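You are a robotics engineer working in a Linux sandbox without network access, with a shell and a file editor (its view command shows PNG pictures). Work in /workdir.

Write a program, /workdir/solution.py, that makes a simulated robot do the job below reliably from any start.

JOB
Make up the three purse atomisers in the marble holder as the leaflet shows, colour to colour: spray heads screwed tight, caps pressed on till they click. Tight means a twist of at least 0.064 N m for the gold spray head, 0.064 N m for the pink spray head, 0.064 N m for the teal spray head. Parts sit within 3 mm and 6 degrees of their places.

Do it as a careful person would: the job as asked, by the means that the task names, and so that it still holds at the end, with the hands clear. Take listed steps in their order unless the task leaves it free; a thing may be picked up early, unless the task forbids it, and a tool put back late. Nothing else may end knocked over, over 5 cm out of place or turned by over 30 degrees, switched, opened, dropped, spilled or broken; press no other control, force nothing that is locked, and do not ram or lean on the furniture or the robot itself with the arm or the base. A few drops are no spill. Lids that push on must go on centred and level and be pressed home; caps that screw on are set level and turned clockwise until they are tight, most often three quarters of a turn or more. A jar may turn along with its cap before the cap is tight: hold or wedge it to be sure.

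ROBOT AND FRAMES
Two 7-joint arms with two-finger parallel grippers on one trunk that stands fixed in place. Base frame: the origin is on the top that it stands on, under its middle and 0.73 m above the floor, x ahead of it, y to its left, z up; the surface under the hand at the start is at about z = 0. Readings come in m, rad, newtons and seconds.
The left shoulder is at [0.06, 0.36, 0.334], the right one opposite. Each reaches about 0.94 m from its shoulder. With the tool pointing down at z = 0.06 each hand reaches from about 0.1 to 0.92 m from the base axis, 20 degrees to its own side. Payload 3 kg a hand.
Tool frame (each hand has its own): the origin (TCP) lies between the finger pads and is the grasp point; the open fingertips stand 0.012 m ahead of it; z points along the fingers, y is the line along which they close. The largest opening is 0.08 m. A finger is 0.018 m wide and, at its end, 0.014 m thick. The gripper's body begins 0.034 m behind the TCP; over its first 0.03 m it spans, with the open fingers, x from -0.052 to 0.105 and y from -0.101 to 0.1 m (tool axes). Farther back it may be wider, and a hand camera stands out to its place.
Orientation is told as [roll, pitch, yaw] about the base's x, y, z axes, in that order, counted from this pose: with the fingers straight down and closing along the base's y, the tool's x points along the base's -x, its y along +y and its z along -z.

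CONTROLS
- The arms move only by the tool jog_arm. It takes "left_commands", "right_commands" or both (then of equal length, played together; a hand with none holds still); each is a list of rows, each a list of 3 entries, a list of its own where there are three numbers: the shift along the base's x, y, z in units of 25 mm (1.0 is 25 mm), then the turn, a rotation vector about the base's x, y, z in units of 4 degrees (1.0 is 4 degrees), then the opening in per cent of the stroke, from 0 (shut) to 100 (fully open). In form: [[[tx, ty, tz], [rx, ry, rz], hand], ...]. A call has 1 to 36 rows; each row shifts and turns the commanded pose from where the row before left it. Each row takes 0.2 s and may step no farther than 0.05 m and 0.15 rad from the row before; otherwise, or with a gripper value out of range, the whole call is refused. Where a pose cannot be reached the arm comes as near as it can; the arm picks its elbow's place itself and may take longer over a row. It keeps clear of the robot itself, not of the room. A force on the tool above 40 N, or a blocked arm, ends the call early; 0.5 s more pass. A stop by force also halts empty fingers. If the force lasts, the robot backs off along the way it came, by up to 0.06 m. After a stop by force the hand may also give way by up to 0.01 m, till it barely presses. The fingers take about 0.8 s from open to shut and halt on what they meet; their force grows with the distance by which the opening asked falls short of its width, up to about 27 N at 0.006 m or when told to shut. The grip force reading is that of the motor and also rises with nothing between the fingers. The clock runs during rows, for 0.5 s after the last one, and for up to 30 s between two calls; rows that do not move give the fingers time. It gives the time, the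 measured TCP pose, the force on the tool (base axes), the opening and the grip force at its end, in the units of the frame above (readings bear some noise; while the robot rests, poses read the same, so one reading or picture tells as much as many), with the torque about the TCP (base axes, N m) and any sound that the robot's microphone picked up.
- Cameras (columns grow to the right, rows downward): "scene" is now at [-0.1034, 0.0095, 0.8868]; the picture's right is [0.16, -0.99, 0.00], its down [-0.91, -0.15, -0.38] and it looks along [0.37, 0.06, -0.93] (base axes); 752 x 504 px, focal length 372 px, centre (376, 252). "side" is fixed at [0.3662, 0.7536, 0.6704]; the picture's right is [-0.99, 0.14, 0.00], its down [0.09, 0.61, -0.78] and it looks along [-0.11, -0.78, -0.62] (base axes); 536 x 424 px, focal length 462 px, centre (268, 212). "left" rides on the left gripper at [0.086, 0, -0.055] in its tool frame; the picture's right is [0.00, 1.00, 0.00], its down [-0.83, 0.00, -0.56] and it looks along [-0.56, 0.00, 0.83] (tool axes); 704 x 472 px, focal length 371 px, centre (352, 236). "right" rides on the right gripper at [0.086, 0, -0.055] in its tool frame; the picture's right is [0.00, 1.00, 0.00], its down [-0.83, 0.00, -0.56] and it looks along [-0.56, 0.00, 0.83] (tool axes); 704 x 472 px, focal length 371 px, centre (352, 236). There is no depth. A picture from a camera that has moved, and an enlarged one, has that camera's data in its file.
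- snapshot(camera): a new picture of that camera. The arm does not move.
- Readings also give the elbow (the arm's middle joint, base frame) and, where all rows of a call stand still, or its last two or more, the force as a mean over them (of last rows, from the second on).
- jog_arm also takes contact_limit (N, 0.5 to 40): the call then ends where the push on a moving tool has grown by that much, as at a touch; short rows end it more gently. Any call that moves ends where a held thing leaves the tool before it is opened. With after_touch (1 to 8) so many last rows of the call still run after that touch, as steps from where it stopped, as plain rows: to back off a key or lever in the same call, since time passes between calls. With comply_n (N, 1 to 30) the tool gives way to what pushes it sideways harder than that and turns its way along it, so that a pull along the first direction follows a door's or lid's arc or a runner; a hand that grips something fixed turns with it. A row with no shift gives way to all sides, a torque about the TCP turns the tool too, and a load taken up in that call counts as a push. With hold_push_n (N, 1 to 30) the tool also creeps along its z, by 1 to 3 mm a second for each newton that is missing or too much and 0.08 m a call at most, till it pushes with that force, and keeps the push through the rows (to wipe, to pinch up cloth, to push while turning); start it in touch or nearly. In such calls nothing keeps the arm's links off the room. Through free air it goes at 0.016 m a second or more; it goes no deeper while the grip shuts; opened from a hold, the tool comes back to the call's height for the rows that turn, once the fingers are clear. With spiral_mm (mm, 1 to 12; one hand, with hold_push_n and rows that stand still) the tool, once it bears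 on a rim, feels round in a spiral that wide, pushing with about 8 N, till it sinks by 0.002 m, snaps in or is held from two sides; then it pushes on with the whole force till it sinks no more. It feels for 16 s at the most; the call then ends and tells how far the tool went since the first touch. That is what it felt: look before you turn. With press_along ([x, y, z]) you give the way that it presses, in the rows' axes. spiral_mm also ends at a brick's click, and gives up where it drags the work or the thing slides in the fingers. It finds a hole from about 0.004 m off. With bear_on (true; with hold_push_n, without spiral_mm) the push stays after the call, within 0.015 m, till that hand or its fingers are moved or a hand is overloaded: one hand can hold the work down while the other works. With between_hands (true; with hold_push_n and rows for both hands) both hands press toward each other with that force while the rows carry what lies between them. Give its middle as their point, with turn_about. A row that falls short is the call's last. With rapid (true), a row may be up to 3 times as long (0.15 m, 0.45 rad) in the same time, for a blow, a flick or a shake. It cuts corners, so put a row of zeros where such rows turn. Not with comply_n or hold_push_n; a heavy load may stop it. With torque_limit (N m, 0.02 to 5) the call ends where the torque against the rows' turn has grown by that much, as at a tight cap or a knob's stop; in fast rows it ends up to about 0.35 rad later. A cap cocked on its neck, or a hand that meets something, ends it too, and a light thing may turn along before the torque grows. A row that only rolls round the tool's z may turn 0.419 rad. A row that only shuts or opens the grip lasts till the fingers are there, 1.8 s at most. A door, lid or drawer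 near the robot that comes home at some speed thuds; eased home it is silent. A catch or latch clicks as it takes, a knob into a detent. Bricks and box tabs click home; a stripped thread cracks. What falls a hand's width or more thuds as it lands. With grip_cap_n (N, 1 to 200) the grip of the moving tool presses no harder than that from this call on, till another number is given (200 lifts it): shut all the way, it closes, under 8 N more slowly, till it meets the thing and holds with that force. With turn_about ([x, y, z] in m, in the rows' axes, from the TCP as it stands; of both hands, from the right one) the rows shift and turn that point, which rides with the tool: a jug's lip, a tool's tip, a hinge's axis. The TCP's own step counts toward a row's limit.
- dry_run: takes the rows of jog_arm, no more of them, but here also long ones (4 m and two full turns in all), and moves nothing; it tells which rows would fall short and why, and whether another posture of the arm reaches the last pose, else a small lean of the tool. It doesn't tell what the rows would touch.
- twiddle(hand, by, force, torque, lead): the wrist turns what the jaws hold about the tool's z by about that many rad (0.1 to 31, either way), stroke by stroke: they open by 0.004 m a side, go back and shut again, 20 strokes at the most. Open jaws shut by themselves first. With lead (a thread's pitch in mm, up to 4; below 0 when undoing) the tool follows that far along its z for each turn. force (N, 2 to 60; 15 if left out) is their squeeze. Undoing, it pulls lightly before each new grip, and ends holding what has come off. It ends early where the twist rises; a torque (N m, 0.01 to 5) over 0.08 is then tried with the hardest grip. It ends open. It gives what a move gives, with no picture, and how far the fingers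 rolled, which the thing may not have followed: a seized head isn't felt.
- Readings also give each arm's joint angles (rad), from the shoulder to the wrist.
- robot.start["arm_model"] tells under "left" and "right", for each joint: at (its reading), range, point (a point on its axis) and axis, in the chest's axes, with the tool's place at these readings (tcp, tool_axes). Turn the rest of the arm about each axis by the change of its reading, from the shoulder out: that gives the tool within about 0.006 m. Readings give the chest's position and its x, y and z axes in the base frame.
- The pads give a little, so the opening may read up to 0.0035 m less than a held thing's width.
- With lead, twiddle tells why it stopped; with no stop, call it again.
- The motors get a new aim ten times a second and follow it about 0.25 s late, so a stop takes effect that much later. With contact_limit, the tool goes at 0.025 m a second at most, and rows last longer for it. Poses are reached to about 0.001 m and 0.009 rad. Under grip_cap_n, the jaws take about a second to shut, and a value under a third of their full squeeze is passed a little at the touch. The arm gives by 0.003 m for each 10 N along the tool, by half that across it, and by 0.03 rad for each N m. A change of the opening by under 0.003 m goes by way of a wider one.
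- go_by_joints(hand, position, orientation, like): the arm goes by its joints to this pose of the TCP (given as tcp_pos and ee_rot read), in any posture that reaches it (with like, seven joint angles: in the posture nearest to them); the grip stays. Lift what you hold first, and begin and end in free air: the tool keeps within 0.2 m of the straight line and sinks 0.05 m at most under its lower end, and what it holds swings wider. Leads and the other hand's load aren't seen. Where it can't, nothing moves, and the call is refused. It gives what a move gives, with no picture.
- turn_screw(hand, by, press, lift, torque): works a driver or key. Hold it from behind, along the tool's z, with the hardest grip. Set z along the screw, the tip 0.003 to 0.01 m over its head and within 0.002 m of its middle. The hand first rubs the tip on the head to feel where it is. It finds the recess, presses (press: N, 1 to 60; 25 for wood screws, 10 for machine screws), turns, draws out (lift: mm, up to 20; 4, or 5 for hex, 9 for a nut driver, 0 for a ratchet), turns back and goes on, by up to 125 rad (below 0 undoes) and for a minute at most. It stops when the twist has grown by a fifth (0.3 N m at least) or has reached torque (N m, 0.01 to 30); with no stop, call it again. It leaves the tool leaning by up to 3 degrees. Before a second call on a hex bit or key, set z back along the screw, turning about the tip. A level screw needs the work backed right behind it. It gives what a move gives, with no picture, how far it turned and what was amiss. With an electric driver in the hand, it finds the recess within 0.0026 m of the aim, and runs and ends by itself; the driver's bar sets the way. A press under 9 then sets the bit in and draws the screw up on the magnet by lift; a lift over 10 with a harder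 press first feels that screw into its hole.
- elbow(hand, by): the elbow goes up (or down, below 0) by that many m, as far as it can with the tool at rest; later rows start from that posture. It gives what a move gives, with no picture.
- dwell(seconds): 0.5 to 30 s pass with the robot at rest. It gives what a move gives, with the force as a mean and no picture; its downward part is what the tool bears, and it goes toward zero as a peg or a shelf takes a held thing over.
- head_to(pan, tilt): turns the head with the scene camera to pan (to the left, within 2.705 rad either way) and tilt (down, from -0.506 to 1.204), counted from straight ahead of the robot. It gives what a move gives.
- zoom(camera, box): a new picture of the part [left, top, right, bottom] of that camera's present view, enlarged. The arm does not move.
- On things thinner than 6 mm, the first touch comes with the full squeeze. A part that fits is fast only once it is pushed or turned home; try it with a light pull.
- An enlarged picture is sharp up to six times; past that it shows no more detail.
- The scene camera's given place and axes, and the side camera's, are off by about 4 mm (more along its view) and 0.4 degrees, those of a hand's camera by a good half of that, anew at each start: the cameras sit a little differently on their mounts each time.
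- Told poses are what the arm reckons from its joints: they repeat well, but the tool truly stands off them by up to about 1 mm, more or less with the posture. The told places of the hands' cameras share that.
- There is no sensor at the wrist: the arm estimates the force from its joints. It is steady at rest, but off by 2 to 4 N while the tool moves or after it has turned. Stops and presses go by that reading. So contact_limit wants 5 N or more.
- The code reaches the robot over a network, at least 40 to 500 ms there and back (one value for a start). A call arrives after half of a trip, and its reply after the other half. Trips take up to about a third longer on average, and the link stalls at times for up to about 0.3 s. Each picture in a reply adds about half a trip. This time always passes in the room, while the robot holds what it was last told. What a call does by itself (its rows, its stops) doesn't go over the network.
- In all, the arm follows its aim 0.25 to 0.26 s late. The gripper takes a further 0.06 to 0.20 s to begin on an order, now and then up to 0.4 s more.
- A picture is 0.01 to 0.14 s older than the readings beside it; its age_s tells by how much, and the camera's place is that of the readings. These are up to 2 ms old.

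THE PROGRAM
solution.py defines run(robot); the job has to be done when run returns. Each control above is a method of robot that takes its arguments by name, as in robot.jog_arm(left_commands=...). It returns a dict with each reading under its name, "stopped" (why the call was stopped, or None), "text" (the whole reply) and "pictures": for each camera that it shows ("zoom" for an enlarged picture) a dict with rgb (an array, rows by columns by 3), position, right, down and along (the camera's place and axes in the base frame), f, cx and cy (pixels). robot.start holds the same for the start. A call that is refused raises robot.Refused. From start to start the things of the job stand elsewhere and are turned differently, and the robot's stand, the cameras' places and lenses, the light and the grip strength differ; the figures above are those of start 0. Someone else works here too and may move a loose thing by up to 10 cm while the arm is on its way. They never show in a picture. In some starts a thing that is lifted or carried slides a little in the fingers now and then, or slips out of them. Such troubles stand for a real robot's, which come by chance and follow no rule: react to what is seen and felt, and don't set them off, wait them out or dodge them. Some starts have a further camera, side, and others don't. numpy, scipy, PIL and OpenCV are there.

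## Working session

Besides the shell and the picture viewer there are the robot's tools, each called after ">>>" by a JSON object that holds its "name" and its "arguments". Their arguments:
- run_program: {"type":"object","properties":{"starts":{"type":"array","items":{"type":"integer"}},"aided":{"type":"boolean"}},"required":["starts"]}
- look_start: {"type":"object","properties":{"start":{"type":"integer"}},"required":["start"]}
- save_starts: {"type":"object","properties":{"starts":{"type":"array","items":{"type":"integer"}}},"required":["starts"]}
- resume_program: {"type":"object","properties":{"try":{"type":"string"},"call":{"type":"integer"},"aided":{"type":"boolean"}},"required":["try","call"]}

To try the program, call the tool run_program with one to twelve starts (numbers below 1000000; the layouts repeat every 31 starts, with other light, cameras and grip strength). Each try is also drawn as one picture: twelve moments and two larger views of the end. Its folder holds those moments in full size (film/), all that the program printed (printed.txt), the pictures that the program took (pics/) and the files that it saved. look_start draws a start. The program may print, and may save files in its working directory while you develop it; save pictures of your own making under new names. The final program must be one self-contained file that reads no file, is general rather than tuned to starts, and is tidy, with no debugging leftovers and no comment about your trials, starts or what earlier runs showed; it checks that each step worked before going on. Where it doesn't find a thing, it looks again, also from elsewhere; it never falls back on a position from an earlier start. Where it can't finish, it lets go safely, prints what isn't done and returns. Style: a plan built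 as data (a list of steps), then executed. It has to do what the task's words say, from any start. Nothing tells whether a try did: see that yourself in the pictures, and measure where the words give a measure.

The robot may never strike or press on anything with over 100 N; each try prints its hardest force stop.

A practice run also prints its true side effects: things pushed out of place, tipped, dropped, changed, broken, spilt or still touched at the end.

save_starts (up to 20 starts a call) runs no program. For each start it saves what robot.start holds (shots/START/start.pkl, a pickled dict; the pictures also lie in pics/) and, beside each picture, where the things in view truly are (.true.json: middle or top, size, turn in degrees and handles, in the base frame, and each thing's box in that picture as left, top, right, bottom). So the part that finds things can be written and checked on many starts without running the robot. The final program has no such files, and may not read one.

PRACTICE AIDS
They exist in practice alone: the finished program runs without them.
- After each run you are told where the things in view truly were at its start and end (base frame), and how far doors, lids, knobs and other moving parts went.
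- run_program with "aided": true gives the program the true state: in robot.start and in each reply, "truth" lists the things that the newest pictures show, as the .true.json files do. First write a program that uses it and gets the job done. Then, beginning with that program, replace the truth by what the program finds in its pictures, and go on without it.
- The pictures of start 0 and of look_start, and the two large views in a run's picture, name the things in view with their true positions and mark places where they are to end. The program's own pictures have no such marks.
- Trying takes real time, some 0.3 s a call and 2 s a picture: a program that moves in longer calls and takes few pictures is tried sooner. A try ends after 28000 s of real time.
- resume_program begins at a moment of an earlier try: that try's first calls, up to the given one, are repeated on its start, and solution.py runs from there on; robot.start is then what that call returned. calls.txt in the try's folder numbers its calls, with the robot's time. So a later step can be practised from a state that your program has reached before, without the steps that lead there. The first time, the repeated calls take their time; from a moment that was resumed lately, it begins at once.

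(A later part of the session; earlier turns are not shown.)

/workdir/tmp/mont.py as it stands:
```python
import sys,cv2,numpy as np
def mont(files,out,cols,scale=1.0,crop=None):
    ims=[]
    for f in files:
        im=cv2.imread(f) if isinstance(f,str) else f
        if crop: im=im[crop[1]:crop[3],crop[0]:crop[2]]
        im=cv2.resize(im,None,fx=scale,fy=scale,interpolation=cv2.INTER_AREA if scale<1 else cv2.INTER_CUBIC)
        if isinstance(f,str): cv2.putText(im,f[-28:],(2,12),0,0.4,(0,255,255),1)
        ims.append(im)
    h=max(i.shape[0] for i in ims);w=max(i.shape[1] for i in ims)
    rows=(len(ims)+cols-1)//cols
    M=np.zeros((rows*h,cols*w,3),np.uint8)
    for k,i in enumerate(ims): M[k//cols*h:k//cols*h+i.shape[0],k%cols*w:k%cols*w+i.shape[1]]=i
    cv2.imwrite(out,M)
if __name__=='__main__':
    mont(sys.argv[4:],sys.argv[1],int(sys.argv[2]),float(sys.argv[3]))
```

```bash
cd /workdir && cat src/f_cell.py && cat tmp/build.sh && cat tmp/fk.sh && ls tmp | head -80 && ls -d */ && cat tmp/x26.py
```

```text
# ---------------------------------------------------------------- the table, and moves that keep clear of it

# Resting postures with the hand beside the table; they differ in how the shoulder is turned.
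PARKED = np.array([[0.1, -0.6, -0.65, 2.3, -0.35, 1.5, 0], [0.6, -0.8, -0.9, 2.2, -0.55, 1.6, 0],
                   [1.1, -0.8, -1.1, 2.1, -0.6, 1.6, 0], [-0.4, -0.5, -0.25, 2.3, -0.15, 1.45, 0]])
NEAREST_WALL = 0.655
WALL_FITTINGS = 0.07        # how far window frames and the like may stand out, higher up


@dataclass
class Station:
    """A tool pose that an arm reaches straight down from a posture above it."""
    arm: Arm
    tool: np.ndarray
    above: np.ndarray
    parked: np.ndarray      # the other arm's posture meanwhile
    cost: float
    number: int             # which of the proposed tool poses it is
    grip: np.ndarray = None     # the tool's pose on the part that it takes
    pull: np.ndarray = None     # or the way along which it drags the part


class Cell:
    """The two arms and what is known of the things on the table."""

    def __init__(self, robot):
        self.robot = robot
        self.arms = [Arm(robot, "left"), Arm(robot, "right")]
        self.fixtures = [Thing("mast", None, np.eye(4))]
        self.fixtures += [Thing("arm foot", None, shift(arm.chain.points[0, :2], 0)) for arm in self.arms]
        self.holder = self.leaflet = None
        self.boards, self.loose = [], []
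        self.stacks = {colour: [] for colour in COLOURS}       # the parts fitted so far
        self.barred = []        # stations that an arm could not get to
        self.random = np.random.default_rng(0)

    def fitted(self):
        return [part for stack in self.stacks.values() for part in stack]

    def carried(self):
        return [arm.held for arm in self.arms if arm.held]

    def seat(self, kind, colour):
        """The pose at which a part of that kind is set into the holder."""
        return self.holder.pose @ shift(np.array(SOCKETS[colour]) * MM, MEASURES[kind].seat)

    def place_holder(self, pose):
        """Notes the holder's pose; the parts in it go along."""
        for part in self.fitted():
            part.pose = pose @ inverse(self.holder.pose) @ part.pose
        self.holder = Thing("holder", None, pose)

    def filled_holder(self):
        """The shape of the holder with the parts in it."""
        inward = inverse(self.holder.pose)
        pieces = [Solid(piece.paint if piece.paint in COLOURS else None, carry(inward @ part.pose, piece.corners))
                  for part in self.fitted() for piece in part.solids]
        return [*self.holder.shape, *pieces]

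    def things(self, *but):
        everything = [*self.fixtures, self.holder, self.leaflet, *self.boards, *self.loose, *self.fitted()]
        return [thing for thing in everything if thing and thing not in but]

    def room(self, centres, radii, but=()):
        """For each set of balls, its least distance to the table, the room's bounds and the things."""
        x, y, z = np.moveaxis(centres, -1, 0)
        wall = max(NEAREST_WALL, self.leaflet.pose[0, 3] + 0.18 if self.leaflet else 0)
        wall -= np.clip(z + radii - 0.25, 0, WALL_FITTINGS)
        least = np.min([z + 2 * MM, wall - x, x + 0.4, 0.85 - np.abs(y)], axis=0) - radii
        for thing in self.things(*but):
            near = length(centres - thing.middle) < thing.radius + radii + 0.03
            if near.any():
                leeway = 3 * MM * UP * (thing.kind == "board")      # fingers may graze it, like the table
                gaps = thing.distance(centres[near] + leeway) - np.broadcast_to(radii, near.shape)[near]
                least[near] = np.minimum(least[near], gaps)
        return np.minimum(least.min(axis=-1), 0.03)

    def freedom(self, points, part):
        """How far the points are from all things but the part, and from the edge of the work area."""
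        x, y = points[..., 0], points[..., 1]
        return np.min([x, 0.66 - x, 0.46 - np.abs(y), *(thing.distance(points) for thing in self.things(part))], axis=0)

    def hand_room(self, tools, hand, but=()):
        return self.room(carry(tools, hand[:, :3]), hand[:, 3], but)

    def arm_room(self, arm, q, others):
        """The links' least distance to things and robot, per posture and posture of the other arm."""
        def whole(arm, q):
            hand = np.vstack([balls((0,), (-70, 0, 70), (-70,), 40), balls((89,), (0,), (-66,), 22),
                              balls((0,), (0,), (-10,), 40), balls((0,), (-50, 50), (-135,), 46)])
            centres = np.concatenate([arm.chain.ball_centres(q), carry(arm.chain.tool_poses(q), hand[:, :3])], axis=1)
            return centres, np.r_[arm.chain.ball_radii, hand[:, 3]], np.r_[arm.chain.ball_links, [7] * len(hand)]

        def gap(first, first_radii, second, second_radii):
            apart = length(first[:, :, None] - second[:, None]) - first_radii[:, None] - second_radii
            return apart.min(axis=(1, 2))

        centres, radii, links = whole(arm, q)
        other_centres = whole(self.other(arm), others)[0]
        outer, inner, moving = links >= 6, links <= 2, (links >= 2) & (links <= 6)
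        own = np.minimum(self.room(centres[:, moving], radii[moving]),
                         gap(centres[:, outer], radii[outer], centres[:, inner], radii[inner]))
        return np.column_stack([np.minimum(own, gap(centres, radii, other[None], radii + 11 * MM))
                                for other in other_centres])

    def other(self, arm):
        return self.arms[1 - self.arms.index(arm)]

    def postures(self, arm, tools):
        """Postures that reach the tool poses, with the number of the pose that each one reaches."""
        seeds = np.array([[0, bend, twist, 2.3, 0, 1.0, roll] for roll in (-2.4, 0.8)
                          for bend, twist in ((0, 0), (-0.9, 1.4), (-0.9, -1.4), (0.9, 1.4), (0.9, -1.4))])
        which = np.repeat(np.arange(len(tools)), len(seeds))
        q = np.tile(seeds, (len(tools), 1))
        way = tools[which, :3, 3] - arm.chain.points[0]
        q[:, 0] = heading(way.T) * arm.chain.axes[0, 2] - q[:, 2]
        q, reached = arm.chain.solve(tools[which], q, rounds=6, easing=34)
        return q[reached], which[reached]

    def rises(self, tools, hand):
        """How far the hand must go up from each tool pose to be higher than all the parts."""
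        highest = max([0.09] + [carry(part.pose, part.corners)[:, 2].max() for part in self.loose + self.fitted()])
        lowest = (carry(tools, hand[:, :3])[..., 2] - hand[:, 3]).min(axis=-1)
        return np.maximum(highest + 0.02 - lowest, 0)

    def stations(self, arms, tools, hand, rises, costs=0, but=()):
        """The tool poses that can be reached straight down from so far above, the best first."""
        room = self.hand_room(tools, hand, but)
        for share in np.linspace(0, 1, 11)[1:]:
            clear = room > 3 * MM
            room[clear] = np.minimum(room[clear], self.hand_room(raised(tools, share * rises)[clear], hand, but))
        costs = np.asarray(costs) + 8 * MM / np.maximum(room, MM)
        chosen = [k for k in np.argsort(costs) if room[k] > 3 * MM][:60]
        found = []
        for arm in arms if chosen else ():
            q, which = self.postures(arm, tools[chosen])
            which = np.array(chosen)[which]
            worst = np.zeros((len(q), len(PARKED)))
            for share in np.linspace(0, 1, 5) if len(q) else ():
                q, reached = arm.chain.solve(raised(tools, share * rises)[which], q, rounds=5)
                gap = self.arm_room(arm, q, PARKED)
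                cost = arm.chain.strain(q).sum(axis=1)[:, None] + 12 * MM / np.maximum(gap, MM)
                worst = np.maximum(worst, np.where(reached[:, None] & (gap > 3 * MM), cost, np.inf))
            worst += 0.2 * (np.abs(PARKED[:, 0] - self.other(arm).q[0]) > 0.2) + 0.05 * np.abs(PARKED[:, 0])
            for k in np.unique(which[np.isfinite(worst.min(axis=1))]):
                options = np.where(which[:, None] == k, worst, np.inf)
                best, parked = np.unravel_index(options.argmin(), options.shape)
                found.append(Station(arm, tools[k], q[best], PARKED[parked], costs[k] + options.min(), k))
        return sorted(filter(self.allows, found), key=lambda station: station.cost)

    def way_is_clear(self, arm, start, end):
        """Whether the straight way in the joints keeps as high and as clear as its ends allow."""
        q = np.linspace(start, end, int(np.abs(end - start).max() / 0.04) + 3)
        tools, hand = arm.chain.tool_poses(q), arm.balls()
        rises = self.rises(tools, hand)
        if rises.max() > max(rises[0], rises[-1]) + 8 * MM or rises[-1] > 0.03:
            return False
        room = np.minimum(self.hand_room(tools, hand), self.arm_room(arm, q, self.other(arm).q[None])[:, 0])
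        return room.min() > min(12 * MM, room[0] - MM, max(room[-1] - MM, 2 * MM))

    def routes(self, arm, goal):
        """Clear lists of postures that lead to the goal, the simplest first."""
        def lifted(q, rise):
            return arm.chain.solve(raised(arm.chain.tool_poses(q[None]), rise), q[None])[0][0]

        def candidates():
            halfway = (arm.q + goal) / 2
            yield []
            for rise in (0.03, 0.08, 0.16):
                yield [lifted(halfway, rise)]
            for rise in (0.06, 0.15):
                yield [lifted(arm.q, rise), lifted(goal, rise)]
            yield [PARKED[0]]
            for spread in np.linspace(0.2, 0.9, 80):
                detour = np.clip(self.random.normal(halfway, spread), arm.chain.low + 0.15, arm.chain.high - 0.15)
                yield [detour]
                yield [lifted(arm.q, 0.08), detour, lifted(goal, 0.08)]

        for stops in candidates():
            if all(self.way_is_clear(arm, a, b) for a, b in zip([arm.q, *stops], [*stops, goal])):
                yield [*stops, goal]

    def travel(self, arm, goal):
        """Takes the arm up and then to the posture, by another route if one fails; tells whether it got there."""
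        rise = self.rises(arm.pose, arm.balls())
        if rise > 3 * MM:
            arm.jog(raised(arm.pose, rise), 0.015)
        for passed_over in (0, 0, 1, 2, 3):
            stops = [arm.q, *next(itertools.islice(self.routes(arm, goal), passed_over, None), [])]
            legs = [q for start, end in zip(stops, stops[1:])
                    for q in np.linspace(start, end, int(np.abs(end - start)[:6].max() / 1.3) + 2)[1:]]
            for q in legs:
                before = arm.q
                if re.search("passed its limit|blocked", arm.swing(q)["text"]):
                    self.fixtures.append(Thing("obstacle", None, arm.pose))
                    arm.swing(before)
                    raise Trouble(f"the {arm.side} arm met something on its way")
                if arm.stray(q) > 0.05:
                    print("! strayed", arm.side, arm.stray(q), q.round(2), arm.q)  #DBG
                    break
            else:
                return bool(legs)
        return False

    def park(self, arm, posture=PARKED[0]):
        """Takes the arm to a resting posture; if need be, the other arm makes way first."""
        if np.abs(arm.q - posture)[:6].max() < 0.15 or self.travel(arm, posture):
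            return
        if not (self.travel(self.other(arm), PARKED[0]) and self.travel(arm, posture)):
            raise Trouble(f"the {arm.side} arm finds no way to its resting place")

    def park_both(self, posture=PARKED[0]):
        for arm in sorted(self.arms, key=lambda arm: abs(arm.pose[1, 3])):
            self.park(arm, posture)

    def go_above(self, stations):
        """Goes above the first station from which the arm can really come down, if there is one."""
        for station in itertools.islice(filter(self.allows, stations), 10):
            arm = station.arm
            self.park(self.other(arm), station.parked)
            if self.travel(arm, station.above) and arm.can_reach(station.tool):
                return station
            print("! barred", arm.side, six(station.tool @ FINGERS_DOWN), station.above.round(2))  #DBG
            self.barred.append(station)
        return None

    def allows(self, station):
        """Whether no station like this one has proved to be out of reach."""
        return not any(other.arm is station.arm and length((other.tool - station.tool)[:3, 3]) < 6 * MM
                       and length(turn_between(other.tool, station.tool)) < 10 * DEG for other in self.barred)


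#!/bin/bash
# build.sh [final | experiment file]
cd /workdir
if [ "$1" = final ]; then cat src/[a-z]_*.py | grep -v '#DBG' > solution.py
else cat src/[a-z]_*.py $1 tmp/dbg.py > solution.py; fi
python3 -m py_compile solution.py && wc -l solution.py
#!/bin/bash
# fk.sh "drop seed" layouts...
cd /workdir/tmp; export OMP_NUM_THREADS=1 OPENBLAS_NUM_THREADS=1; A=$1; shift
printf '%s\n' "$@" | xargs -P2 -I{} sh -c "timeout 250 python3 fake.py {} $A > /tmp/fk_{}.txt 2>&1"
for n in "$@"; do echo "--- $n"; grep -E '^(!|real|Not done|All )' /tmp/fk/$n/log.txt | grep -v -e 'earlier step' -e 'pressing' | cut -c1-130 | uniq | head -${MAX:-9}; grep -A99 Traceback /tmp/fk_$n.txt | tail -7; done
a.png
a.txt
all.py
b.png
b.txt
bound.pkl
build.sh
dbg.py
dims.py
ed.py
fake.py
final_v1.py
final_v2.py
final_v3.py
fk.sh
hz.py
kin.py
lib.py
mont.py
obst.py
pk.py
plot.py
r2.py
rect.py
t1.py
t10.py
t11.py
t12.py
t13.py
t14.py
t15.py
t16.py
t17.py
t2.py
t20.py
t21.py
t22.py
t23.py
t24.py
t3.py
t4.py
t5.py
t6.py
t7.py
t8.py
t9.py
x1.py
x2.py
x20.py
x21.py
x22.py
x23.py
x24.py
x25.py
x26.py
x3.py
x4.py
__pycache__/
pics/
runs/
shots/
src/
start0/
tmp/

def run(robot):
    print("!", [l for l in robot.start["text"].split("\n") if not l.startswith(("chest", "head", "left_", "right_")) or "tcp" in l or "ft_" in l or "joint" in l])
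```

```bash
cd /workdir && cat src/e_arm.py && cat tmp/dbg.py
```

```text
# ---------------------------------------------------------------- the arms

HAND_CAMERA = np.array([[0, -0.8275, -0.5614, 0.086], [1, 0, 0, 0], [0, -0.5614, 0.8275, -0.055], [0, 0, 0, 1]])
STROKE = 0.08
UNTWISTED = np.array([9, 9, 2.2, 9, 2.2, 9, 9])     # the joints are not used beyond this


def balls(xs, ys, zs, radius):
    """A grid of balls from measures in mm, as rows of x, y, z, radius."""
    return np.array(list(itertools.product(xs, ys, zs, [radius]))) * MM


def hand_balls(opening):
    """Balls that fill the fingers, the palm, the cameras and the flange, in the tool's frame."""
    gap = opening / MM / 2

    def both(*ys):
        return [side * (gap + y) for side in (-1, 1) for y in ys]

    return np.vstack([
        balls((-5.5, 0, 5.5), both(3.5, 12), (-3, 8.5), 3.5), balls((-4, 4), both(14), (-11,), 6),
        balls((-3, 3), both(18.5), (-21, -30), 8), balls((-11, 11), np.linspace(-93, 93, 19), (-42,), 8),
        balls((0,), np.linspace(-78, 78, 9), (-62,), 26), balls((0,), np.linspace(-74, 74, 7), (-85,), 31),
        balls((-46, -35), (-10, 0, 10), (-49, -62, -77), 7), balls((89,), (-5, 5), (-66,), 19),
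        balls((66,), (0,), (-78,), 10), balls((46,), (0,), (-86,), 12),
        balls((0,), (-55, 0, 55), (-135,), 46)])


def load_balls(part, grasp):
    """Balls that fill a part, in the frame of the tool that holds it."""
    radius, height = length(part.corners[:, :2]).max(), part.corners[:, 2].max()
    along = np.linspace(0.7 * radius, height - 0.7 * radius, 6)
    return np.c_[carry(grasp, along[:, None] * UP), np.full(len(along), radius)]


def swept(hand, angles):
    """The hand's balls at all these angles of roll."""
    return np.vstack([np.c_[carry(turn(0, 0, angle), hand[:, :3]), hand[:, 3]] for angle in angles])


class Chain:
    """Kinematics of one arm; all methods take stacks of postures."""

    def __init__(self, model, chest):
        self.at, self.axes = np.array(model["at"]), np.array(model["axis"])
        self.axes /= length(self.axes)[:, None]
        self.low, self.high = np.clip(np.array(model["range"]).T, -UNTWISTED, UNTWISTED)
        self.points = np.array(model["point"]) + chest
        self.tool = shift(np.array(model["tcp"]) + chest)
        self.tool[:3, :3] = Rotation.from_matrix(np.array(model["tool_axes"]).T).as_matrix()
        self.cross = np.array([np.cross(np.eye(3), axis) for axis in self.axes])
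        _, shoulder, upper, elbow, _, wrist, flange = self.points
        forearm = self.axes[4] * np.sign(self.axes[4] @ (elbow - wrist))
        back = -self.tool[:3, 2]
        body = [(1, shoulder - drop * UP, 0.062) for drop in (0.08, 0.15)]
        body += [(1, shoulder + side * self.axes[1], 0.062) for side in (-0.075, -0.025, 0.025, 0.075)]
        body += [(2, shoulder + share * (upper - shoulder), 0.066) for share in (0.25, 0.45, 0.65, 0.85)]
        body += [(3, elbow + side * self.axes[3], 0.062) for side in (-0.055, 0, 0.055)]
        body += [(4, wrist + way * forearm, 0.06) for way in (0.34, 0.28, 0.22)]
        body += [(5, wrist + way * forearm + side * out * self.axes[5], 0.045)
                 for side in (-1, 1) for way, out in ((0.16, 0.045), (0.11, 0.065), (0.06, 0.075), (0, 0.08))]
        body += [(6, wrist, 0.058)] + [(6, flange + way * back, 0.05) for way in (0.06, 0.1, 0.145)]
        self.ball_links, self.ball_points, self.ball_radii = (np.array(column) for column in zip(*body))

    def links(self, q):
        """How far each of the eight links has moved from the model's posture."""
        angles = (q - self.at)[..., None, None]
        turns = np.eye(3) + np.sin(angles) * self.cross + (1 - np.cos(angles)) * (self.cross @ self.cross)
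        links = np.tile(np.eye(4), (len(q), 8, 1, 1))
        links[:, 1:, :3, :3] = turns
        links[:, 1:, :3, 3] = self.points - (turns @ self.points[..., None])[..., 0]
        for k in range(2, 8):
            links[:, k] = links[:, k - 1] @ links[:, k]
        return links

    def tool_poses(self, q):
        return self.links(q)[:, 7] @ self.tool

    def ball_centres(self, q):
        links = self.links(q)[:, self.ball_links]
        return (links[..., :3, :3] @ self.ball_points[..., None])[..., 0] + links[..., :3, 3]

    def slack(self, q):
        """How far the posture is from the nearest end of a joint's range."""
        return np.minimum(q - self.low, self.high - q).min(axis=-1)

    def strain(self, q):
        """Per joint, the dislike of twisted links and of the ends of the range."""
        return (np.array([0.02, 0.05, 0.15, 0, 0.1, 0, 0]) * q ** 2
                + np.exp((self.low - q) / 0.15) + np.exp((q - self.high) / 0.15))

    def solve(self, goals, q, rounds=12, easing=0):
        """Postures near q for the tool poses, and which of them get there.

        The first `easing` rounds also move the elbow toward less strain.
        """
        for k in range(rounds + easing):
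            links = self.links(q)
            tool = links[:, 7] @ self.tool
            axes = (links[:, :7, :3, :3] @ self.axes[..., None])[..., 0]
            points = (links[:, :7, :3, :3] @ self.points[..., None])[..., 0] + links[:, :7, :3, 3]
            rates = np.concatenate([np.cross(axes, tool[:, None, :3, 3] - points), 0.3 * axes], axis=2)
            jacobian = rates.transpose(0, 2, 1)
            miss = np.c_[goals[..., :3, 3] - tool[:, :3, 3], 0.3 * turn_between(tool, goals)]
            ease = np.clip((self.strain(q - 0.01) - self.strain(q + 0.01)) * 15, -0.15, 0.15) * (k < easing)
            damping = (1e-5 + 0.05 * length(miss) ** 2)[:, None, None] * np.eye(6)
            step = ease + (rates @ np.linalg.solve(jacobian @ rates + damping,
                                                   miss[..., None] - jacobian @ ease[..., None]))[..., 0]
            step /= np.maximum(1, np.abs(step).max(axis=1, keepdims=True) / 0.4)
            q = np.clip(q + step, self.low, self.high)
        return q, (length(miss) < 0.3 * MM) & (self.slack(q) > 0.04)


class Arm:
    """One arm: its newest readings and its plain moves."""

    def __init__(self, robot, side):
        self.robot, self.side = robot, side
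        self.chain = Chain(robot.start["arm_model"][side], np.array(robot.start["chest position"]))
        self.lens = View(robot.start["pictures"][side])
        self.mount, self.white = np.eye(4), np.ones(3)
        self.held = self.grasp = None       # the part in the fingers, and its pose in the tool's frame
        self.heard_click = False
        self.read(robot.start)
        self.asked = self.opening

    def read(self, reply):
        def reading(name):
            return np.array(reply[f"{self.side}_{name}"], float)

        spin = Rotation.from_euler("xyz", reading("ee_rot")).as_rotvec()
        self.pose = shift(reading("tcp_pos")) @ turn(spin) @ FINGERS_DOWN
        self.q, self.opening = reading("joint angles"), float(reading("opening"))
        self.heard_click |= bool(re.search("heard:.*(snap|click)", reply["text"]))
        if self.held and (self.opening < 8 * MM or "left the tool" in reply["text"]):
            self.held = None
            raise Slipped("the part has slipped out of the fingers")
        if self.held:
            self.held.pose = self.pose @ self.grasp
        return reply

    def hold(self, part):
        """Notes that the part, at its present pose, rides with the tool."""
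        self.held, self.grasp = part, inverse(self.pose) @ part.pose

    def balls(self):
        """Balls that fill the hand and what it holds, in the tool's frame."""
        hand = hand_balls(max(self.opening, self.asked))
        return np.vstack([hand, load_balls(self.held, self.grasp)]) if self.held else hand

    def row(self, step=(0, 0, 0), spin=(0, 0, 0)):
        return [[float(v) / 0.025 for v in step], [float(v) / (4 * DEG) for v in spin],
                float(np.clip(100 * self.asked / STROKE, 0, 100))]

    def rows(self, start, goal, stride=0.025):
        """Rows along the straight line between two tool poses."""
        step, spin = goal[:3, 3] - start[:3, 3], turn_between(start, goal)
        count = int(max(length(step) / stride, length(spin) / 0.12)) + 1
        return [self.row(step / count, spin / count)] * count

    def play(self, rows, **options):
        for first in range(0, len(rows), 36):
            reply = self.read(self.robot.jog_arm(**{f"{self.side}_commands": rows[first:first + 36]}, **options))
            if reply["stopped"]:
                break
        return reply

    def jog(self, goal, stride=0.025, **options):
        return self.play(self.rows(self.pose, goal, stride) + [self.row()], **options)

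    def can_reach(self, goal):
        verdict = self.robot.dry_run(**{f"{self.side}_commands": self.rows(self.pose, goal, 0.012)[:36]})["text"]
        if "would fall short" in verdict: print(verdict)  #DBG
        return "would fall short" not in verdict

    def settle(self, goal):
        """Goes to a nearby pose from a little above, since the arm ignores very small steps."""
        above = raised(goal, 3 * MM)
        for _ in range(3):
            self.play(self.rows(self.pose, above) + self.rows(above, goal, 1.6 * MM) + [self.row()])
            if length(goal[:2, 3] - self.pose[:2, 3]) < 0.35 * MM:
                break

    def feel_down(self, way, limit=8, stride=5 * MM):
        """Goes straight down until the way ends or a push is felt; gives the way left over."""
        goal = raised(self.pose, -way)
        self.jog(goal, stride, contact_limit=limit)
        return self.pose[2, 3] - goal[2, 3]

    def sink(self, depth):
        """Lowers a held part gently, going on after a touch while it sinks; gives the depth left."""
        while depth > 1.5 * MM:
            before, depth = depth, self.feel_down(depth + 3 * MM, 7, 2.5 * MM) - 3 * MM
            if before - depth < 1.5 * MM:
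                break
        return depth

    def set_fingers(self, opening, **options):
        self.asked = opening
        return self.play([self.row()] * 2, **options)

    def come_to_rest(self):
        self.read(self.robot.dwell(seconds=0.5))

    def swing(self, q):
        """Goes to the posture by the joints or, where that is refused, along the tool's way to it."""
        way = self.chain.tool_poses(np.linspace(self.q, q, 12))
        angles = Rotation.from_matrix((way[-1] @ FINGERS_DOWN)[:3, :3]).as_euler("xyz")
        try:
            return self.read(self.robot.go_by_joints(hand=self.side, position=way[-1, :3, 3].tolist(),
                                                     orientation=angles.tolist(), like=q.tolist()))
        except self.robot.Refused:
            print("! refused", self.side, q.round(2), self.q, sys.exc_info()[1])  #DBG
            rows = [row for start, end in zip([self.pose, *way[1:]], way[1:]) for row in self.rows(start, end)]
            return self.play(rows + [self.row()])

    def stray(self, q):
        """How far the arm's links are from where they would be in that posture."""
        centres = self.chain.ball_centres(np.array([q, self.q]))[:, self.chain.ball_links > 1]
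        return max(length(centres[0] - centres[1]).max(), 0.1 * abs(q[6] - self.q[6]))

    def look(self, points=None, margin=0.0):
        """A picture from the hand, enlarged round the points if there are any."""
        if points is None:
            picture = self.robot.snapshot(camera=self.side)["pictures"][self.side]
        else:
            seen = carry(inverse(self.pose @ HAND_CAMERA @ self.mount), points)
            flat = self.lens.flatten(np.vstack([seen - (margin, margin, 0), seen + (margin, margin, 0)]))
            picture = self.robot.zoom(camera=self.side, box=box_round(flat, self.lens.size))["pictures"]["zoom"]
        camera = dict(zip(("right", "down", "along", "position"), (self.pose @ HAND_CAMERA)[:3].T))
        fingers = Thing("fingers", None, self.pose, fingers_shape(self.opening))
        return View({**picture, **camera}, self.mount, self.white, [fingers])


def box_round(pixels, size, most=4):
    """A box in a picture's proportions round the pixels, to be enlarged at most so many times."""
    low, high = pixels.min(axis=0) - 12, pixels.max(axis=0) + 12
    half = np.clip(((high - low) / size).max(), 1 / most, 1) * size / 2
    middle = np.clip((low + high) / 2, half, size - half)
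    return [int(v) for v in np.r_[middle - half, middle + half]]



import sys, pickle, time
np.set_printoptions(precision=2, suppress=True, linewidth=200)
STATE = {"truth": [], "n": 0, "calls": 0, "t": 0}
def six(T): return np.r_[T[:3, 3] * 1000, Rotation.from_matrix(T[:3, :3]).as_rotvec() / DEG]
def compare(t, tag=""):
    c = [x for x in STATE["truth"] if t.kind in x["name"].split() and (t.colour or "") in x["name"]]
    mid = carry(t.pose, [0, 0, 0.042]) if t.kind == "refill" else t.middle
    s = f"  {tag} {t.colour} {t.kind} at {(mid * 1000).round(1)} tilt {tilt(t.pose) / DEG:.1f}"
    if c:
        x = min(c, key=lambda x: length(t.middle - x["centre"]))
        s += f" | err {((mid - x['centre']) * 1000).round(1)} true tilt {x['tilt']}"
        if t.kind in ("case", "holder"): s += f" dyaw {(heading(t.pose[:, 0]) / DEG - x['yaw'] + 45) % 90 - 45:.1f}"
        else: s += f" yaw {x['yaw']}"
        s += "".join(f" {k}={v}" for k, v in x.items() if k not in ("name", "centre", "size", "yaw", "tilt", "foot_top_z", "box"))
    print(s)
def show(v, things, tag, others=()):
    im = np.clip(v.rgb[..., ::-1] * 1.2, 0, 255).astype(np.uint8).copy()
    for t in things:
        seen = inverse(v.pose) @ t.pose
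        P, n, pa = outline(v, t.shape, seen, [o for o in [*others, *things] if o is not t])
        if not len(P): continue
        fl = v.flatten(carry(seen, P)); o, s = find_edges(v, fl, n, pa, 3)
        for a, c, d in zip(fl, o, s):
            cv2.circle(im, tuple(np.round(a * 16).astype(int)), 12, (0, 255, 0) if d > 0.035 and abs(c) < 1.5 else (0, 0, 255), -1, cv2.LINE_AA, 4)
    STATE["n"] += 1
    name = f"v{STATE['calls']:03d}_{STATE['n']:03d}_{tag}"
    cv2.imwrite(name + ".jpg", im)
    pickle.dump(dict(png=cv2.imencode(".png", v.rgb)[1], f=v.f, centre=v.centre, pose=v.pose, told=v.told, white=v.white,
                     riders=[(r.pose, r.corners[:, 1].max() * 2 - 0.056) for r in v.riders], truth=STATE["truth"],
                     things=[(t.kind, t.colour, t.pose) for t in things], others=[(t.kind, t.colour, t.pose) for t in others]), open(name + ".pkl", "wb"))
class Spy:
    def __init__(s, robot):
        s.robot = robot; s.start = robot.start; s.Refused = robot.Refused; STATE["truth"] = robot.start.get("truth") or []
        for c in ("left", "right", "scene"):
            if c not in s.start["pictures"]: s.start["pictures"][c] = s.snapshot(camera=c)["pictures"][c]
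    def __getattr__(s, name):
        def call(**k):
            STATE["calls"] += 1
            r = getattr(s.robot, name)(**k)
            if r.get("truth"): STATE["truth"] = r["truth"]
            if "time_s" in r:
                STATE["t"] = r["time_s"]
                side = k.get("hand") or ("left" if "left_commands" in k else "right")
                extra = [l for l in r["text"].split("\n") if not l.startswith(("left_", "right_", "chest", "head", "time_s", "left joints allow", "right joints allow"))]
                opts = {a: b for a, b in k.items() if a not in ("left_commands", "right_commands", "position", "orientation", "like", "hand")}
                if extra or opts or r["stopped"]:
                    print(f"    #{STATE['calls']} t{r['time_s']} {name} {side[0]} {opts} p{np.array(r[side + '_tcp_pos']) * 1000} F{r[side + '_ft_force']} M{r[side + '_moment']} o{r[side + '_opening'] * 1000:.1f} g{r[side + '_finger_force']}", extra or r["stopped"] or "")
            return r
        return call
_run = run
def run(robot):
    t = time.time(); out = sys.stdout; sys.stdout = open("log.txt", "w", buffering=1)
    try:
        _run(Spy(robot))
    finally:
        print("real", round(time.time() - t), "cpu", round(time.process_time())); sys.stdout = out
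        print("".join(l for l in open("log.txt") if l.startswith(("!", "real", "Not done", "All ")))[-900:])
```

```bash
cd /workdir && ls runs | tail -20 && d=$(ls -d runs/037*2126*) && ls $d && sed -n 395,465p $d/calls.txt | cut -c1-260
```

```text
036_start1742
036_start1774
036_start1806
036_start1839
036_start412
036_start445
037_start2003
037_start2028
037_start2060
037_start2093
037_start2126
037_start2164
037_start2197
037_start2230
037_start2262
037_start2283
037_start2303
037_start2347
038_start2126
039_start2126
calls.txt
film
film.png
pics
printed.txt
solution.py
395 1000.0 s jog_arm
396 1005.5 s jog_arm
397 1006.8 s jog_arm
398 1010.0 s jog_arm
399 1011.3 s jog_arm
400 1014.2 s go_by_joints
401 1016.4 s go_by_joints
402 1019.7 s go_by_joints
403 1021.3 s go_by_joints
404 1021.5 s zoom
405 1021.8 s zoom
406 1022.1 s zoom
407 1022.5 s zoom
408 1027.1 s go_by_joints
409 1028.7 s go_by_joints
410 1028.9 s zoom
411 1029.3 s zoom
412 1029.6 s zoom
413 1029.9 s zoom
414 1030.2 s zoom
415 1030.5 s zoom
416 1030.8 s zoom
417 1031.1 s zoom
418 1031.4 s zoom
419 1037.0 s go_by_joints
420 1037.2 s dry_run
421 1037.4 s zoom
422 1042.4 s go_by_joints
423 1045.7 s go_by_joints
424 1045.9 s dry_run
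425 1046.1 s zoom
426 1050.4 s go_by_joints
427 1051.6 s go_by_joints
428 1054.6 s go_by_joints
429 1056.4 s go_by_joints
430 1056.6 s dry_run
431 1056.8 s zoom
432 1060.3 s go_by_joints
433 1061.9 s go_by_joints
434 1064.7 s go_by_joints
435 1066.2 s go_by_joints
436 1066.4 s dry_run
437 1066.6 s zoom
438 1068.1 s go_by_joints
439 1070.9 s go_by_joints
440 1073.0 s go_by_joints
441 1074.1 s go_by_joints
442 1075.8 s go_by_joints
443 1079.3 s go_by_joints
444 1081.4 s go_by_joints
445 1081.6 s dry_run
446 1081.8 s zoom
447 1089.4 s go_by_joints
448 1092.2 s go_by_joints
449 1094.5 s go_by_joints
450 1095.6 s go_by_joints
451 1098.6 s go_by_joints
452 1100.8 s go_by_joints
453 1101.0 s dry_run
454 1102.5 s jog_arm
455 1102.8 s zoom
456 1106.3 s go_by_joints
457 1107.4 s jog_arm
458 1111.0 s go_by_joints
459 1111.2 s zoom
460 1111.5 s zoom
461 1111.8 s zoom
462 1112.1 s zoom
463 1116.0 s go_by_joints
464 1117.7 s go_by_joints
465 1117.9 s zoom
```

```bash
cd /workdir && tmp/build.sh tmp/x26.py
```

```text
1903 solution.py
```

>>> {"name": "resume_program", "arguments": {"try": "037_start2126", "call": 456}}

```text
start 2126: the program ran to its end; ended at 1107 s after 3 calls; force stops 1, the hardest at 44 N; side effects: pa cap gold on the floor; picture: runs/040_start2126/film.png
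truly, at the start (base frame, m): marble holder middle [0.273, -0.002, 0.015], turned 1.0 degrees; gold atomiser case middle [0.333, 0.351, 0.035], turned -139.0 degrees; perfume refill middle [0.321, 0.301, 0.046], turned -110.0 degrees; pink atomiser case middle [0.191, 0.304, 0.035], turned -54.0 degrees; perfume refill middle [0.302, 0.249, 0.046], turned -110.0 degrees; teal atomiser case middle [0.465, 0.299, 0.035], turned -34.0 degrees; perfume refill middle [0.283, 0.196, 0.046], turned -110.0 degrees; gold spray head middle [0.182, -0.162, 0.022], turned 172.0 degrees; gold atomiser cap middle [0.3, -0.378, 0.019], turned -124.0 degrees; pink spray head middle [0.427, 0.043, 0.022], turned -169.0 degrees; pink atomiser cap middle [0.168, -0.262, 0.019], turned -173.0 degrees; teal spray head middle [0.427, -0.044, 0.022], turned -18.0 degrees; teal atomiser cap middle [0.241, -0.107, 0.019], turned -134.0 degrees; purse spray leaflet middle [0.613, -0.041, 0.133], turned -93.0 degrees; refill board middle [0.34, 0.235, 0.008], turned -110.0 degrees; cap board middle [0.31, -0.235, 0.006], turned -90.0 degrees
truly, at the end (base frame, m): marble holder middle [0.273, -0.002, 0.015], turned 1.0 degrees; gold atomiser case middle [0.211, 0.005, 0.043], turned -88.0 degrees; pink atomiser case middle [0.273, 0.006, 0.043], turned 2.0 degrees; teal atomiser case middle [0.335, 0.006, 0.043], turned -179.0 degrees; gold spray head middle [0.211, 0.005, 0.09], turned -170.0 degrees; gold atomiser cap middle [0.319, 0.555, -0.711], turned -149.0 degrees; pink spray head middle [0.273, 0.006, 0.09], turned -150.0 degrees; pink atomiser cap middle [0.168, -0.262, 0.019], turned -173.0 degrees; teal spray head middle [0.335, 0.006, 0.09], turned -63.0 degrees; teal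 atomiser cap middle [0.241, -0.107, 0.019], turned -134.0 degrees; refill board middle [0.34, 0.235, 0.008], turned -110.0 degrees
! ['time_s: 1106.5', 'left_tcp_pos: [0.1214, 0.5142, 0.1545]', 'left_ee_rot: [-0.314, -0.583, -1.22]', 'left_ft_force: [1.8, 1.5, -0.2]', 'left_moment: [0.07, -0.2, 0.1]', 'left_opening: 0.0673', 'left_finger_force: 0.1', 'left_joint angles: [-0.291, -0.843, -1.229, 2.964, -0.593, 1.391, -2.032]', 'left_elbow: [-0.1709, 0.372, 0.565]', 'right_tcp_pos: [0.3477, -0.6142, 0.4073]', 'right_ft_force: [-2.9, -5.1, -5.8]', 'right_joint angles: [0.096, -0.597, -0.649, 2.299, -0.346, 1.499, -0.005]', 'stops so far: 1, the hardest at 44 N']
real 5 cpu 0
```

>>> {"name": "resume_program", "arguments": {"try": "037_start2126", "call": 446}}

```text
start 2126: the program ran to its end; ended at 1083 s after 3 calls; force stops 0; side effects: pa cap gold is still touched; picture: runs/041_start2126/film.png
truly, at the start (base frame, m): marble holder middle [0.273, -0.002, 0.015], turned 1.0 degrees; gold atomiser case middle [0.333, 0.351, 0.035], turned -139.0 degrees; perfume refill middle [0.321, 0.301, 0.046], turned -110.0 degrees; pink atomiser case middle [0.191, 0.304, 0.035], turned -54.0 degrees; perfume refill middle [0.302, 0.249, 0.046], turned -110.0 degrees; teal atomiser case middle [0.465, 0.299, 0.035], turned -34.0 degrees; perfume refill middle [0.283, 0.196, 0.046], turned -110.0 degrees; gold spray head middle [0.182, -0.162, 0.022], turned 172.0 degrees; gold atomiser cap middle [0.3, -0.378, 0.019], turned -124.0 degrees; pink spray head middle [0.427, 0.043, 0.022], turned -169.0 degrees; pink atomiser cap middle [0.168, -0.262, 0.019], turned -173.0 degrees; teal spray head middle [0.427, -0.044, 0.022], turned -18.0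 degrees; teal atomiser cap middle [0.241, -0.107, 0.019], turned -134.0 degrees; purse spray leaflet middle [0.613, -0.041, 0.133], turned -93.0 degrees; refill board middle [0.34, 0.235, 0.008], turned -110.0 degrees; cap board middle [0.31, -0.235, 0.006], turned -90.0 degrees
truly, at the end (base frame, m): marble holder middle [0.273, -0.002, 0.015], turned 1.0 degrees; gold atomiser case middle [0.211, 0.005, 0.043], turned -88.0 degrees; pink atomiser case middle [0.273, 0.006, 0.043], turned 2.0 degrees; teal atomiser case middle [0.335, 0.006, 0.043], turned -179.0 degrees; gold spray head middle [0.211, 0.005, 0.09], turned -170.0 degrees; gold atomiser cap middle [0.485, 0.505, 0.395], turned 75.0 degrees; pink spray head middle [0.273, 0.006, 0.09], turned -150.0 degrees; pink atomiser cap middle [0.168, -0.262, 0.019], turned -173.0 degrees; teal spray head middle [0.335, 0.006, 0.09], turned -63.0 degrees; teal atomiser cap middle [0.241, -0.107, 0.019], turned -134.0 degrees; refill board middle [0.34, 0.235, 0.008], turned -110.0 degrees
! ['1.40 times; it has an f, cx and cy of its own']
real 3 cpu 1
```

>>> {"name": "resume_program", "arguments": {"try": "037_start2126", "call": 399}}

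```text
start 2126: the program ran to its end; ended at 1012 s after 3 calls; force stops 0; side effects: pa cap gold is still touched; picture: runs/042_start2126/film.png
truly, at the start (base frame, m): marble holder middle [0.273, -0.002, 0.015], turned 1.0 degrees; gold atomiser case middle [0.333, 0.351, 0.035], turned -139.0 degrees; perfume refill middle [0.321, 0.301, 0.046], turned -110.0 degrees; pink atomiser case middle [0.191, 0.304, 0.035], turned -54.0 degrees; perfume refill middle [0.302, 0.249, 0.046], turned -110.0 degrees; teal atomiser case middle [0.465, 0.299, 0.035], turned -34.0 degrees; perfume refill middle [0.283, 0.196, 0.046], turned -110.0 degrees; gold spray head middle [0.182, -0.162, 0.022], turned 172.0 degrees; gold atomiser cap middle [0.3, -0.378, 0.019], turned -124.0 degrees; pink spray head middle [0.427, 0.043, 0.022], turned -169.0 degrees; pink atomiser cap middle [0.168, -0.262, 0.019], turned -173.0 degrees; teal spray head middle [0.427, -0.044, 0.022], turned -18.0 degrees; teal atomiser cap middle [0.241, -0.107, 0.019], turned -134.0 degrees; purse spray leaflet middle [0.613, -0.041, 0.133], turned -93.0 degrees; refill board middle [0.34, 0.235, 0.008], turned -110.0 degrees; cap board middle [0.31, -0.235, 0.006], turned -90.0 degrees
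truly, at the end (base frame, m): marble holder middle [0.273, -0.002, 0.015], turned 1.0 degrees; gold atomiser case middle [0.211, 0.005, 0.043], turned -88.0 degrees; pink atomiser case middle [0.273, 0.006, 0.043], turned 2.0 degrees; teal atomiser case middle [0.335, 0.006, 0.043], turned -179.0 degrees; gold spray head middle [0.211, 0.005, 0.09], turned -170.0 degrees; gold atomiser cap middle [0.3, -0.378, 0.156], turned -124.0 degrees; pink spray head middle [0.273, 0.006, 0.09], turned -150.0 degrees; pink atomiser cap middle [0.168, -0.262, 0.019], turned -173.0 degrees; teal spray head middle [0.335, 0.006, 0.09], turned -63.0 degrees; teal atomiser cap middle [0.241, -0.107, 0.019], turned -134.0 degrees; cap board middle [0.31, -0.235, 0.006], turned -90.0 degrees
! ['time_s: 1011.1', 'left_tcp_pos: [0.2996, -0.3785, 0.1634]', 'left_ee_rot: [-0.003, 0.0, 2.595]', 'left_ft_force: [0.3, 0.5, -0.4]', 'left_mean force: [0.32, 0.46, -0.35]', 'left_moment: [-0.1, 0.08, -0.02]', 'left_opening: 0.0296', 'left_finger_force: 26.1', 'left_joint angles: [1.138, 0.958, 0.206, 1.04, -0.185, 1.162, -2.356]', 'left_elbow: [0.1729, 0.0761, 0.4502]', 'right_tcp_pos: [0.3926, -0.5979, 0.4275]', 'right_ft_force: [-2.2, -4.3, -4.3]', 'right_joint angles: [0.548, -0.759, -0.878, 2.204, -0.515, 1.573, -0.037]', "left joints allow a turn about the tool's z of: [1.396, -4.712]"]
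real 3 cpu 0
```

View /workdir/runs/041_start2126/film.png

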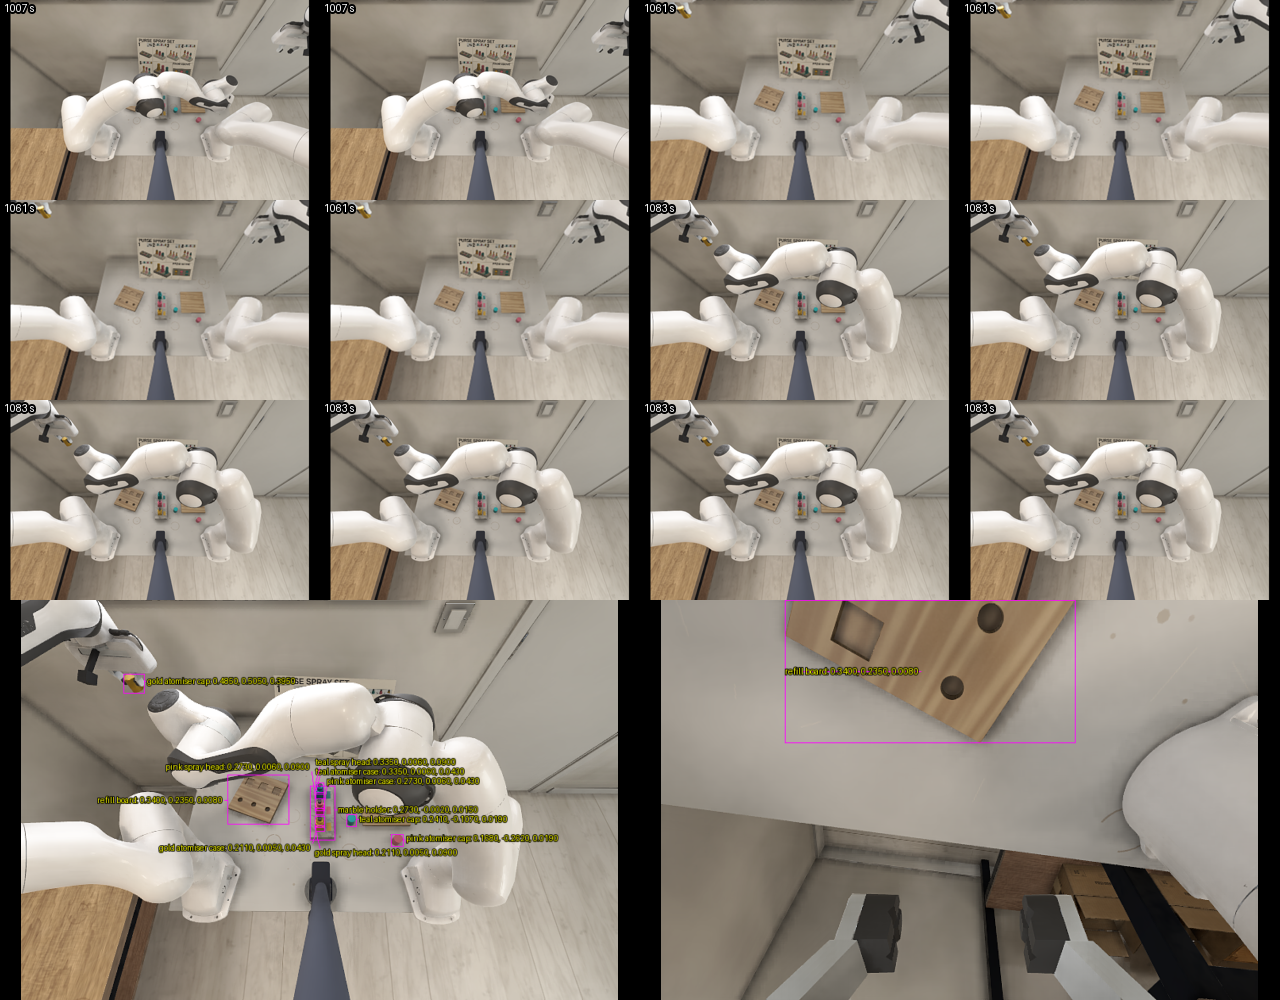

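```bash
cd /workdir && for r in 038 039 040; do echo == $r; cat runs/${r}_start2126/printed.txt | cut -c1-900; head -3 runs/${r}_start2126/calls.txt; tail -5 runs/${r}_start2126/calls.txt; done; cat runs/037_start2126/printed.txt; ls runs/037_start2126/film; sed -n 380,400p runs/037_start2126/calls.txt; ls runs/037_start2126/pics | grep png | sed -n 95,135p | tr '\n' ' '
```

```text
== 038
! orce: 0.1 | left_joint angles: [0.094, -0.597, -0.644, 2.3, -0.346, 1.499, -0.002] | left_elbow: [-0.0579, 0.421, 0.633] | right_tcp_pos: [0.3478, -0.6137, 0.4074] | right_ee_rot: [0.009, 0.143, -0.378] | right_ft_force: [-3.3, -6.6, -3.0] | right_moment: [0.9, -0.19, -0.67] | right_opening: 0.0403 | right_finger_force: 0.1 | right_joint angles: [0.094, -0.6, -0.646, 2.302, -0.346, 1.496, -0.005] | right_elbow: [-0.0591, -0.4211, 0.632] | chest position: [0.0002, -0.0002, 0.334] | chest axes: [[1.0, -0.0001, 0.0], [0.0001, 1.0, 0.0], [0.0, 0.0, 1.0]] | head pan, tilt: [0.016, 1.124] | stops so far: 1, the hardest at 45 N
real 3 cpu 1

1 1.3 s jog_arm
2 2.8 s jog_arm
3 4.1 s jog_arm
457 1107.4 s jog_arm
458 1111.0 s go_by_joints
459 1111.2 s snapshot
460 1111.5 s snapshot
461 1111.8 s snapshot
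== 039
! ['time_s: 1010.0', 'left_tcp_pos: [0.2996, -0.3785, 0.1637]', 'left_ee_rot: [-0.003, 0.0, 2.595]', 'left_ft_force: [0.5, -0.1, -0.4]', 'left_moment: [-0.05, 0.07, -0.03]', 'left_opening: 0.003', 'left_finger_force: 0.1', 'left_joint angles: [1.138, 0.958, 0.206, 1.04, -0.185, 1.162, -2.356]', 'left_elbow: [0.1731, 0.076, 0.45]', 'right_tcp_pos: [0.3924, -0.598, 0.4275]', 'right_ft_force: [-2.0, -4.2, -4.3]', 'right_joint angles: [0.548, -0.759, -0.878, 2.204, -0.515, 1.573, -0.037]', "left joints allow a turn about the tool's z of: [1.396, -4.712]", 'heard: thud']
real 3 cpu 1

1 1.3 s jog_arm
2 2.8 s jog_arm
3 4.1 s jog_arm
397 1006.8 s jog_arm
398 1010.0 s jog_arm
399 1010.2 s snapshot
400 1010.5 s snapshot
401 1010.8 s snapshot
== 040
! ['time_s: 1106.5', 'left_tcp_pos: [0.1214, 0.5142, 0.1545]', 'left_ee_rot: [-0.314, -0.583, -1.22]', 'left_ft_force: [1.8, 1.5, -0.2]', 'left_moment: [0.07, -0.2, 0.1]', 'left_opening: 0.0673', 'left_finger_force: 0.1', 'left_joint angles: [-0.291, -0.843, -1.229, 2.964, -0.593, 1.391, -2.032]', 'left_elbow: [-0.1709, 0.372, 0.565]', 'right_tcp_pos: [0.3477, -0.6142, 0.4073]', 'right_ft_force: [-2.9, -5.1, -5.8]', 'right_joint angles: [0.096, -0.597, -0.649, 2.299, -0.346, 1.499, -0.005]', 'stops so far: 1, the hardest at 44 N']
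real 5 cpu 0

1 1.3 s jog_arm
2 2.8 s jog_arm
3 4.1 s jog_arm
455 1103.8 s zoom
456 1106.5 s go_by_joints
457 1106.7 s snapshot
458 1107.0 s snapshot
459 1107.2 s snapshot
Not done: fit the cap of the gold atomiser (the cap is not to be seen).
Not done: press the gold cap till it clicks (an earlier step failed).
00_0s.png
01_50s.png
02_137s.png
03_229s.png
04_459s.png
05_735s.png
06_1042s.png
07_1290s.png
08_1850s.png
09_2277s.png
10_2949s.png
11_3208s.png
380 959.9 s twiddle
381 977.7 s twiddle
382 979.2 s jog_arm
383 979.4 s zoom
384 981.2 s jog_arm
385 984.0 s go_by_joints
386 985.6 s go_by_joints
387 988.8 s go_by_joints
388 991.7 s go_by_joints
389 992.8 s go_by_joints
390 992.9 s dry_run
391 995.2 s jog_arm
392 995.4 s zoom
393 997.0 s jog_arm
394 998.5 s jog_arm
395 1000.0 s jog_arm
396 1005.5 s jog_arm
397 1006.8 s jog_arm
398 1010.0 s jog_arm
399 1011.3 s jog_arm
400 1014.2 s go_by_joints
1232_zoom.png 1233_zoom.png 1234_zoom.png 1235_zoom.png 1236_zoom.png 1237_zoom.png 123_zoom.png 1240_zoom.png 1244_zoom.png 1250_zoom.png 1256_zoom.png 1265_zoom.png 1269_zoom.png 1270_zoom.png 1271_zoom.png 1272_zoom.png 1275_zoom.png 1276_zoom.png 1277_zoom.png 1278_zoom.png 1279_zoom.png 1280_zoom.png 1281_zoom.png 1282_zoom.png 1283_zoom.png 1286_zoom.png 1290_zoom.png 1297_zoom.png 1303_zoom.png 130_zoom.png 1312_zoom.png 1316_zoom.png 1317_zoom.png 1318_zoom.png 1319_zoom.png 1322_zoom.png 1323_zoom.png 1324_zoom.png 1325_zoom.png 1326_zoom.png 1327_zoom.png 
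```

```bash
cd /workdir && python3 tmp/mont.py tmp/a.png 2 0.8 runs/037_start2126/film/06_1042s.png runs/037_start2126/film/07_1290s.png runs/039_start2126/film/$(ls runs/039_start2126/film | tail -1) runs/038_start2126/film/$(ls runs/038_start2126/film | tail -1); ls runs/039_start2126/film runs/038_start2126/film runs/040_start2126/film runs/042_start2126/film
```

```text
runs/038_start2126/film:
00_0s.png
01_38s.png
02_82s.png
03_122s.png
04_178s.png
05_258s.png
06_370s.png
07_515s.png
08_735s.png
09_874s.png
10_1042s.png
11_1112s.png

runs/039_start2126/film:
00_0s.png
01_38s.png
02_82s.png
03_106s.png
04_155s.png
05_229s.png
06_331s.png
07_459s.png
08_659s.png
09_788s.png
10_939s.png
11_1011s.png

runs/040_start2126/film:
00_1007s.png
01_1007s.png
02_1060s.png
03_1060s.png
04_1060s.png
05_1060s.png
06_1107s.png
07_1107s.png
08_1107s.png
09_1107s.png
10_1107s.png
11_1107s.png

runs/042_start2126/film:
00_1007s.png
01_1007s.png
02_1007s.png
03_1012s.png
04_1012s.png
05_1012s.png
06_1012s.png
07_1012s.png
08_1012s.png
09_1012s.png
10_1012s.png
11_1012s.png
```

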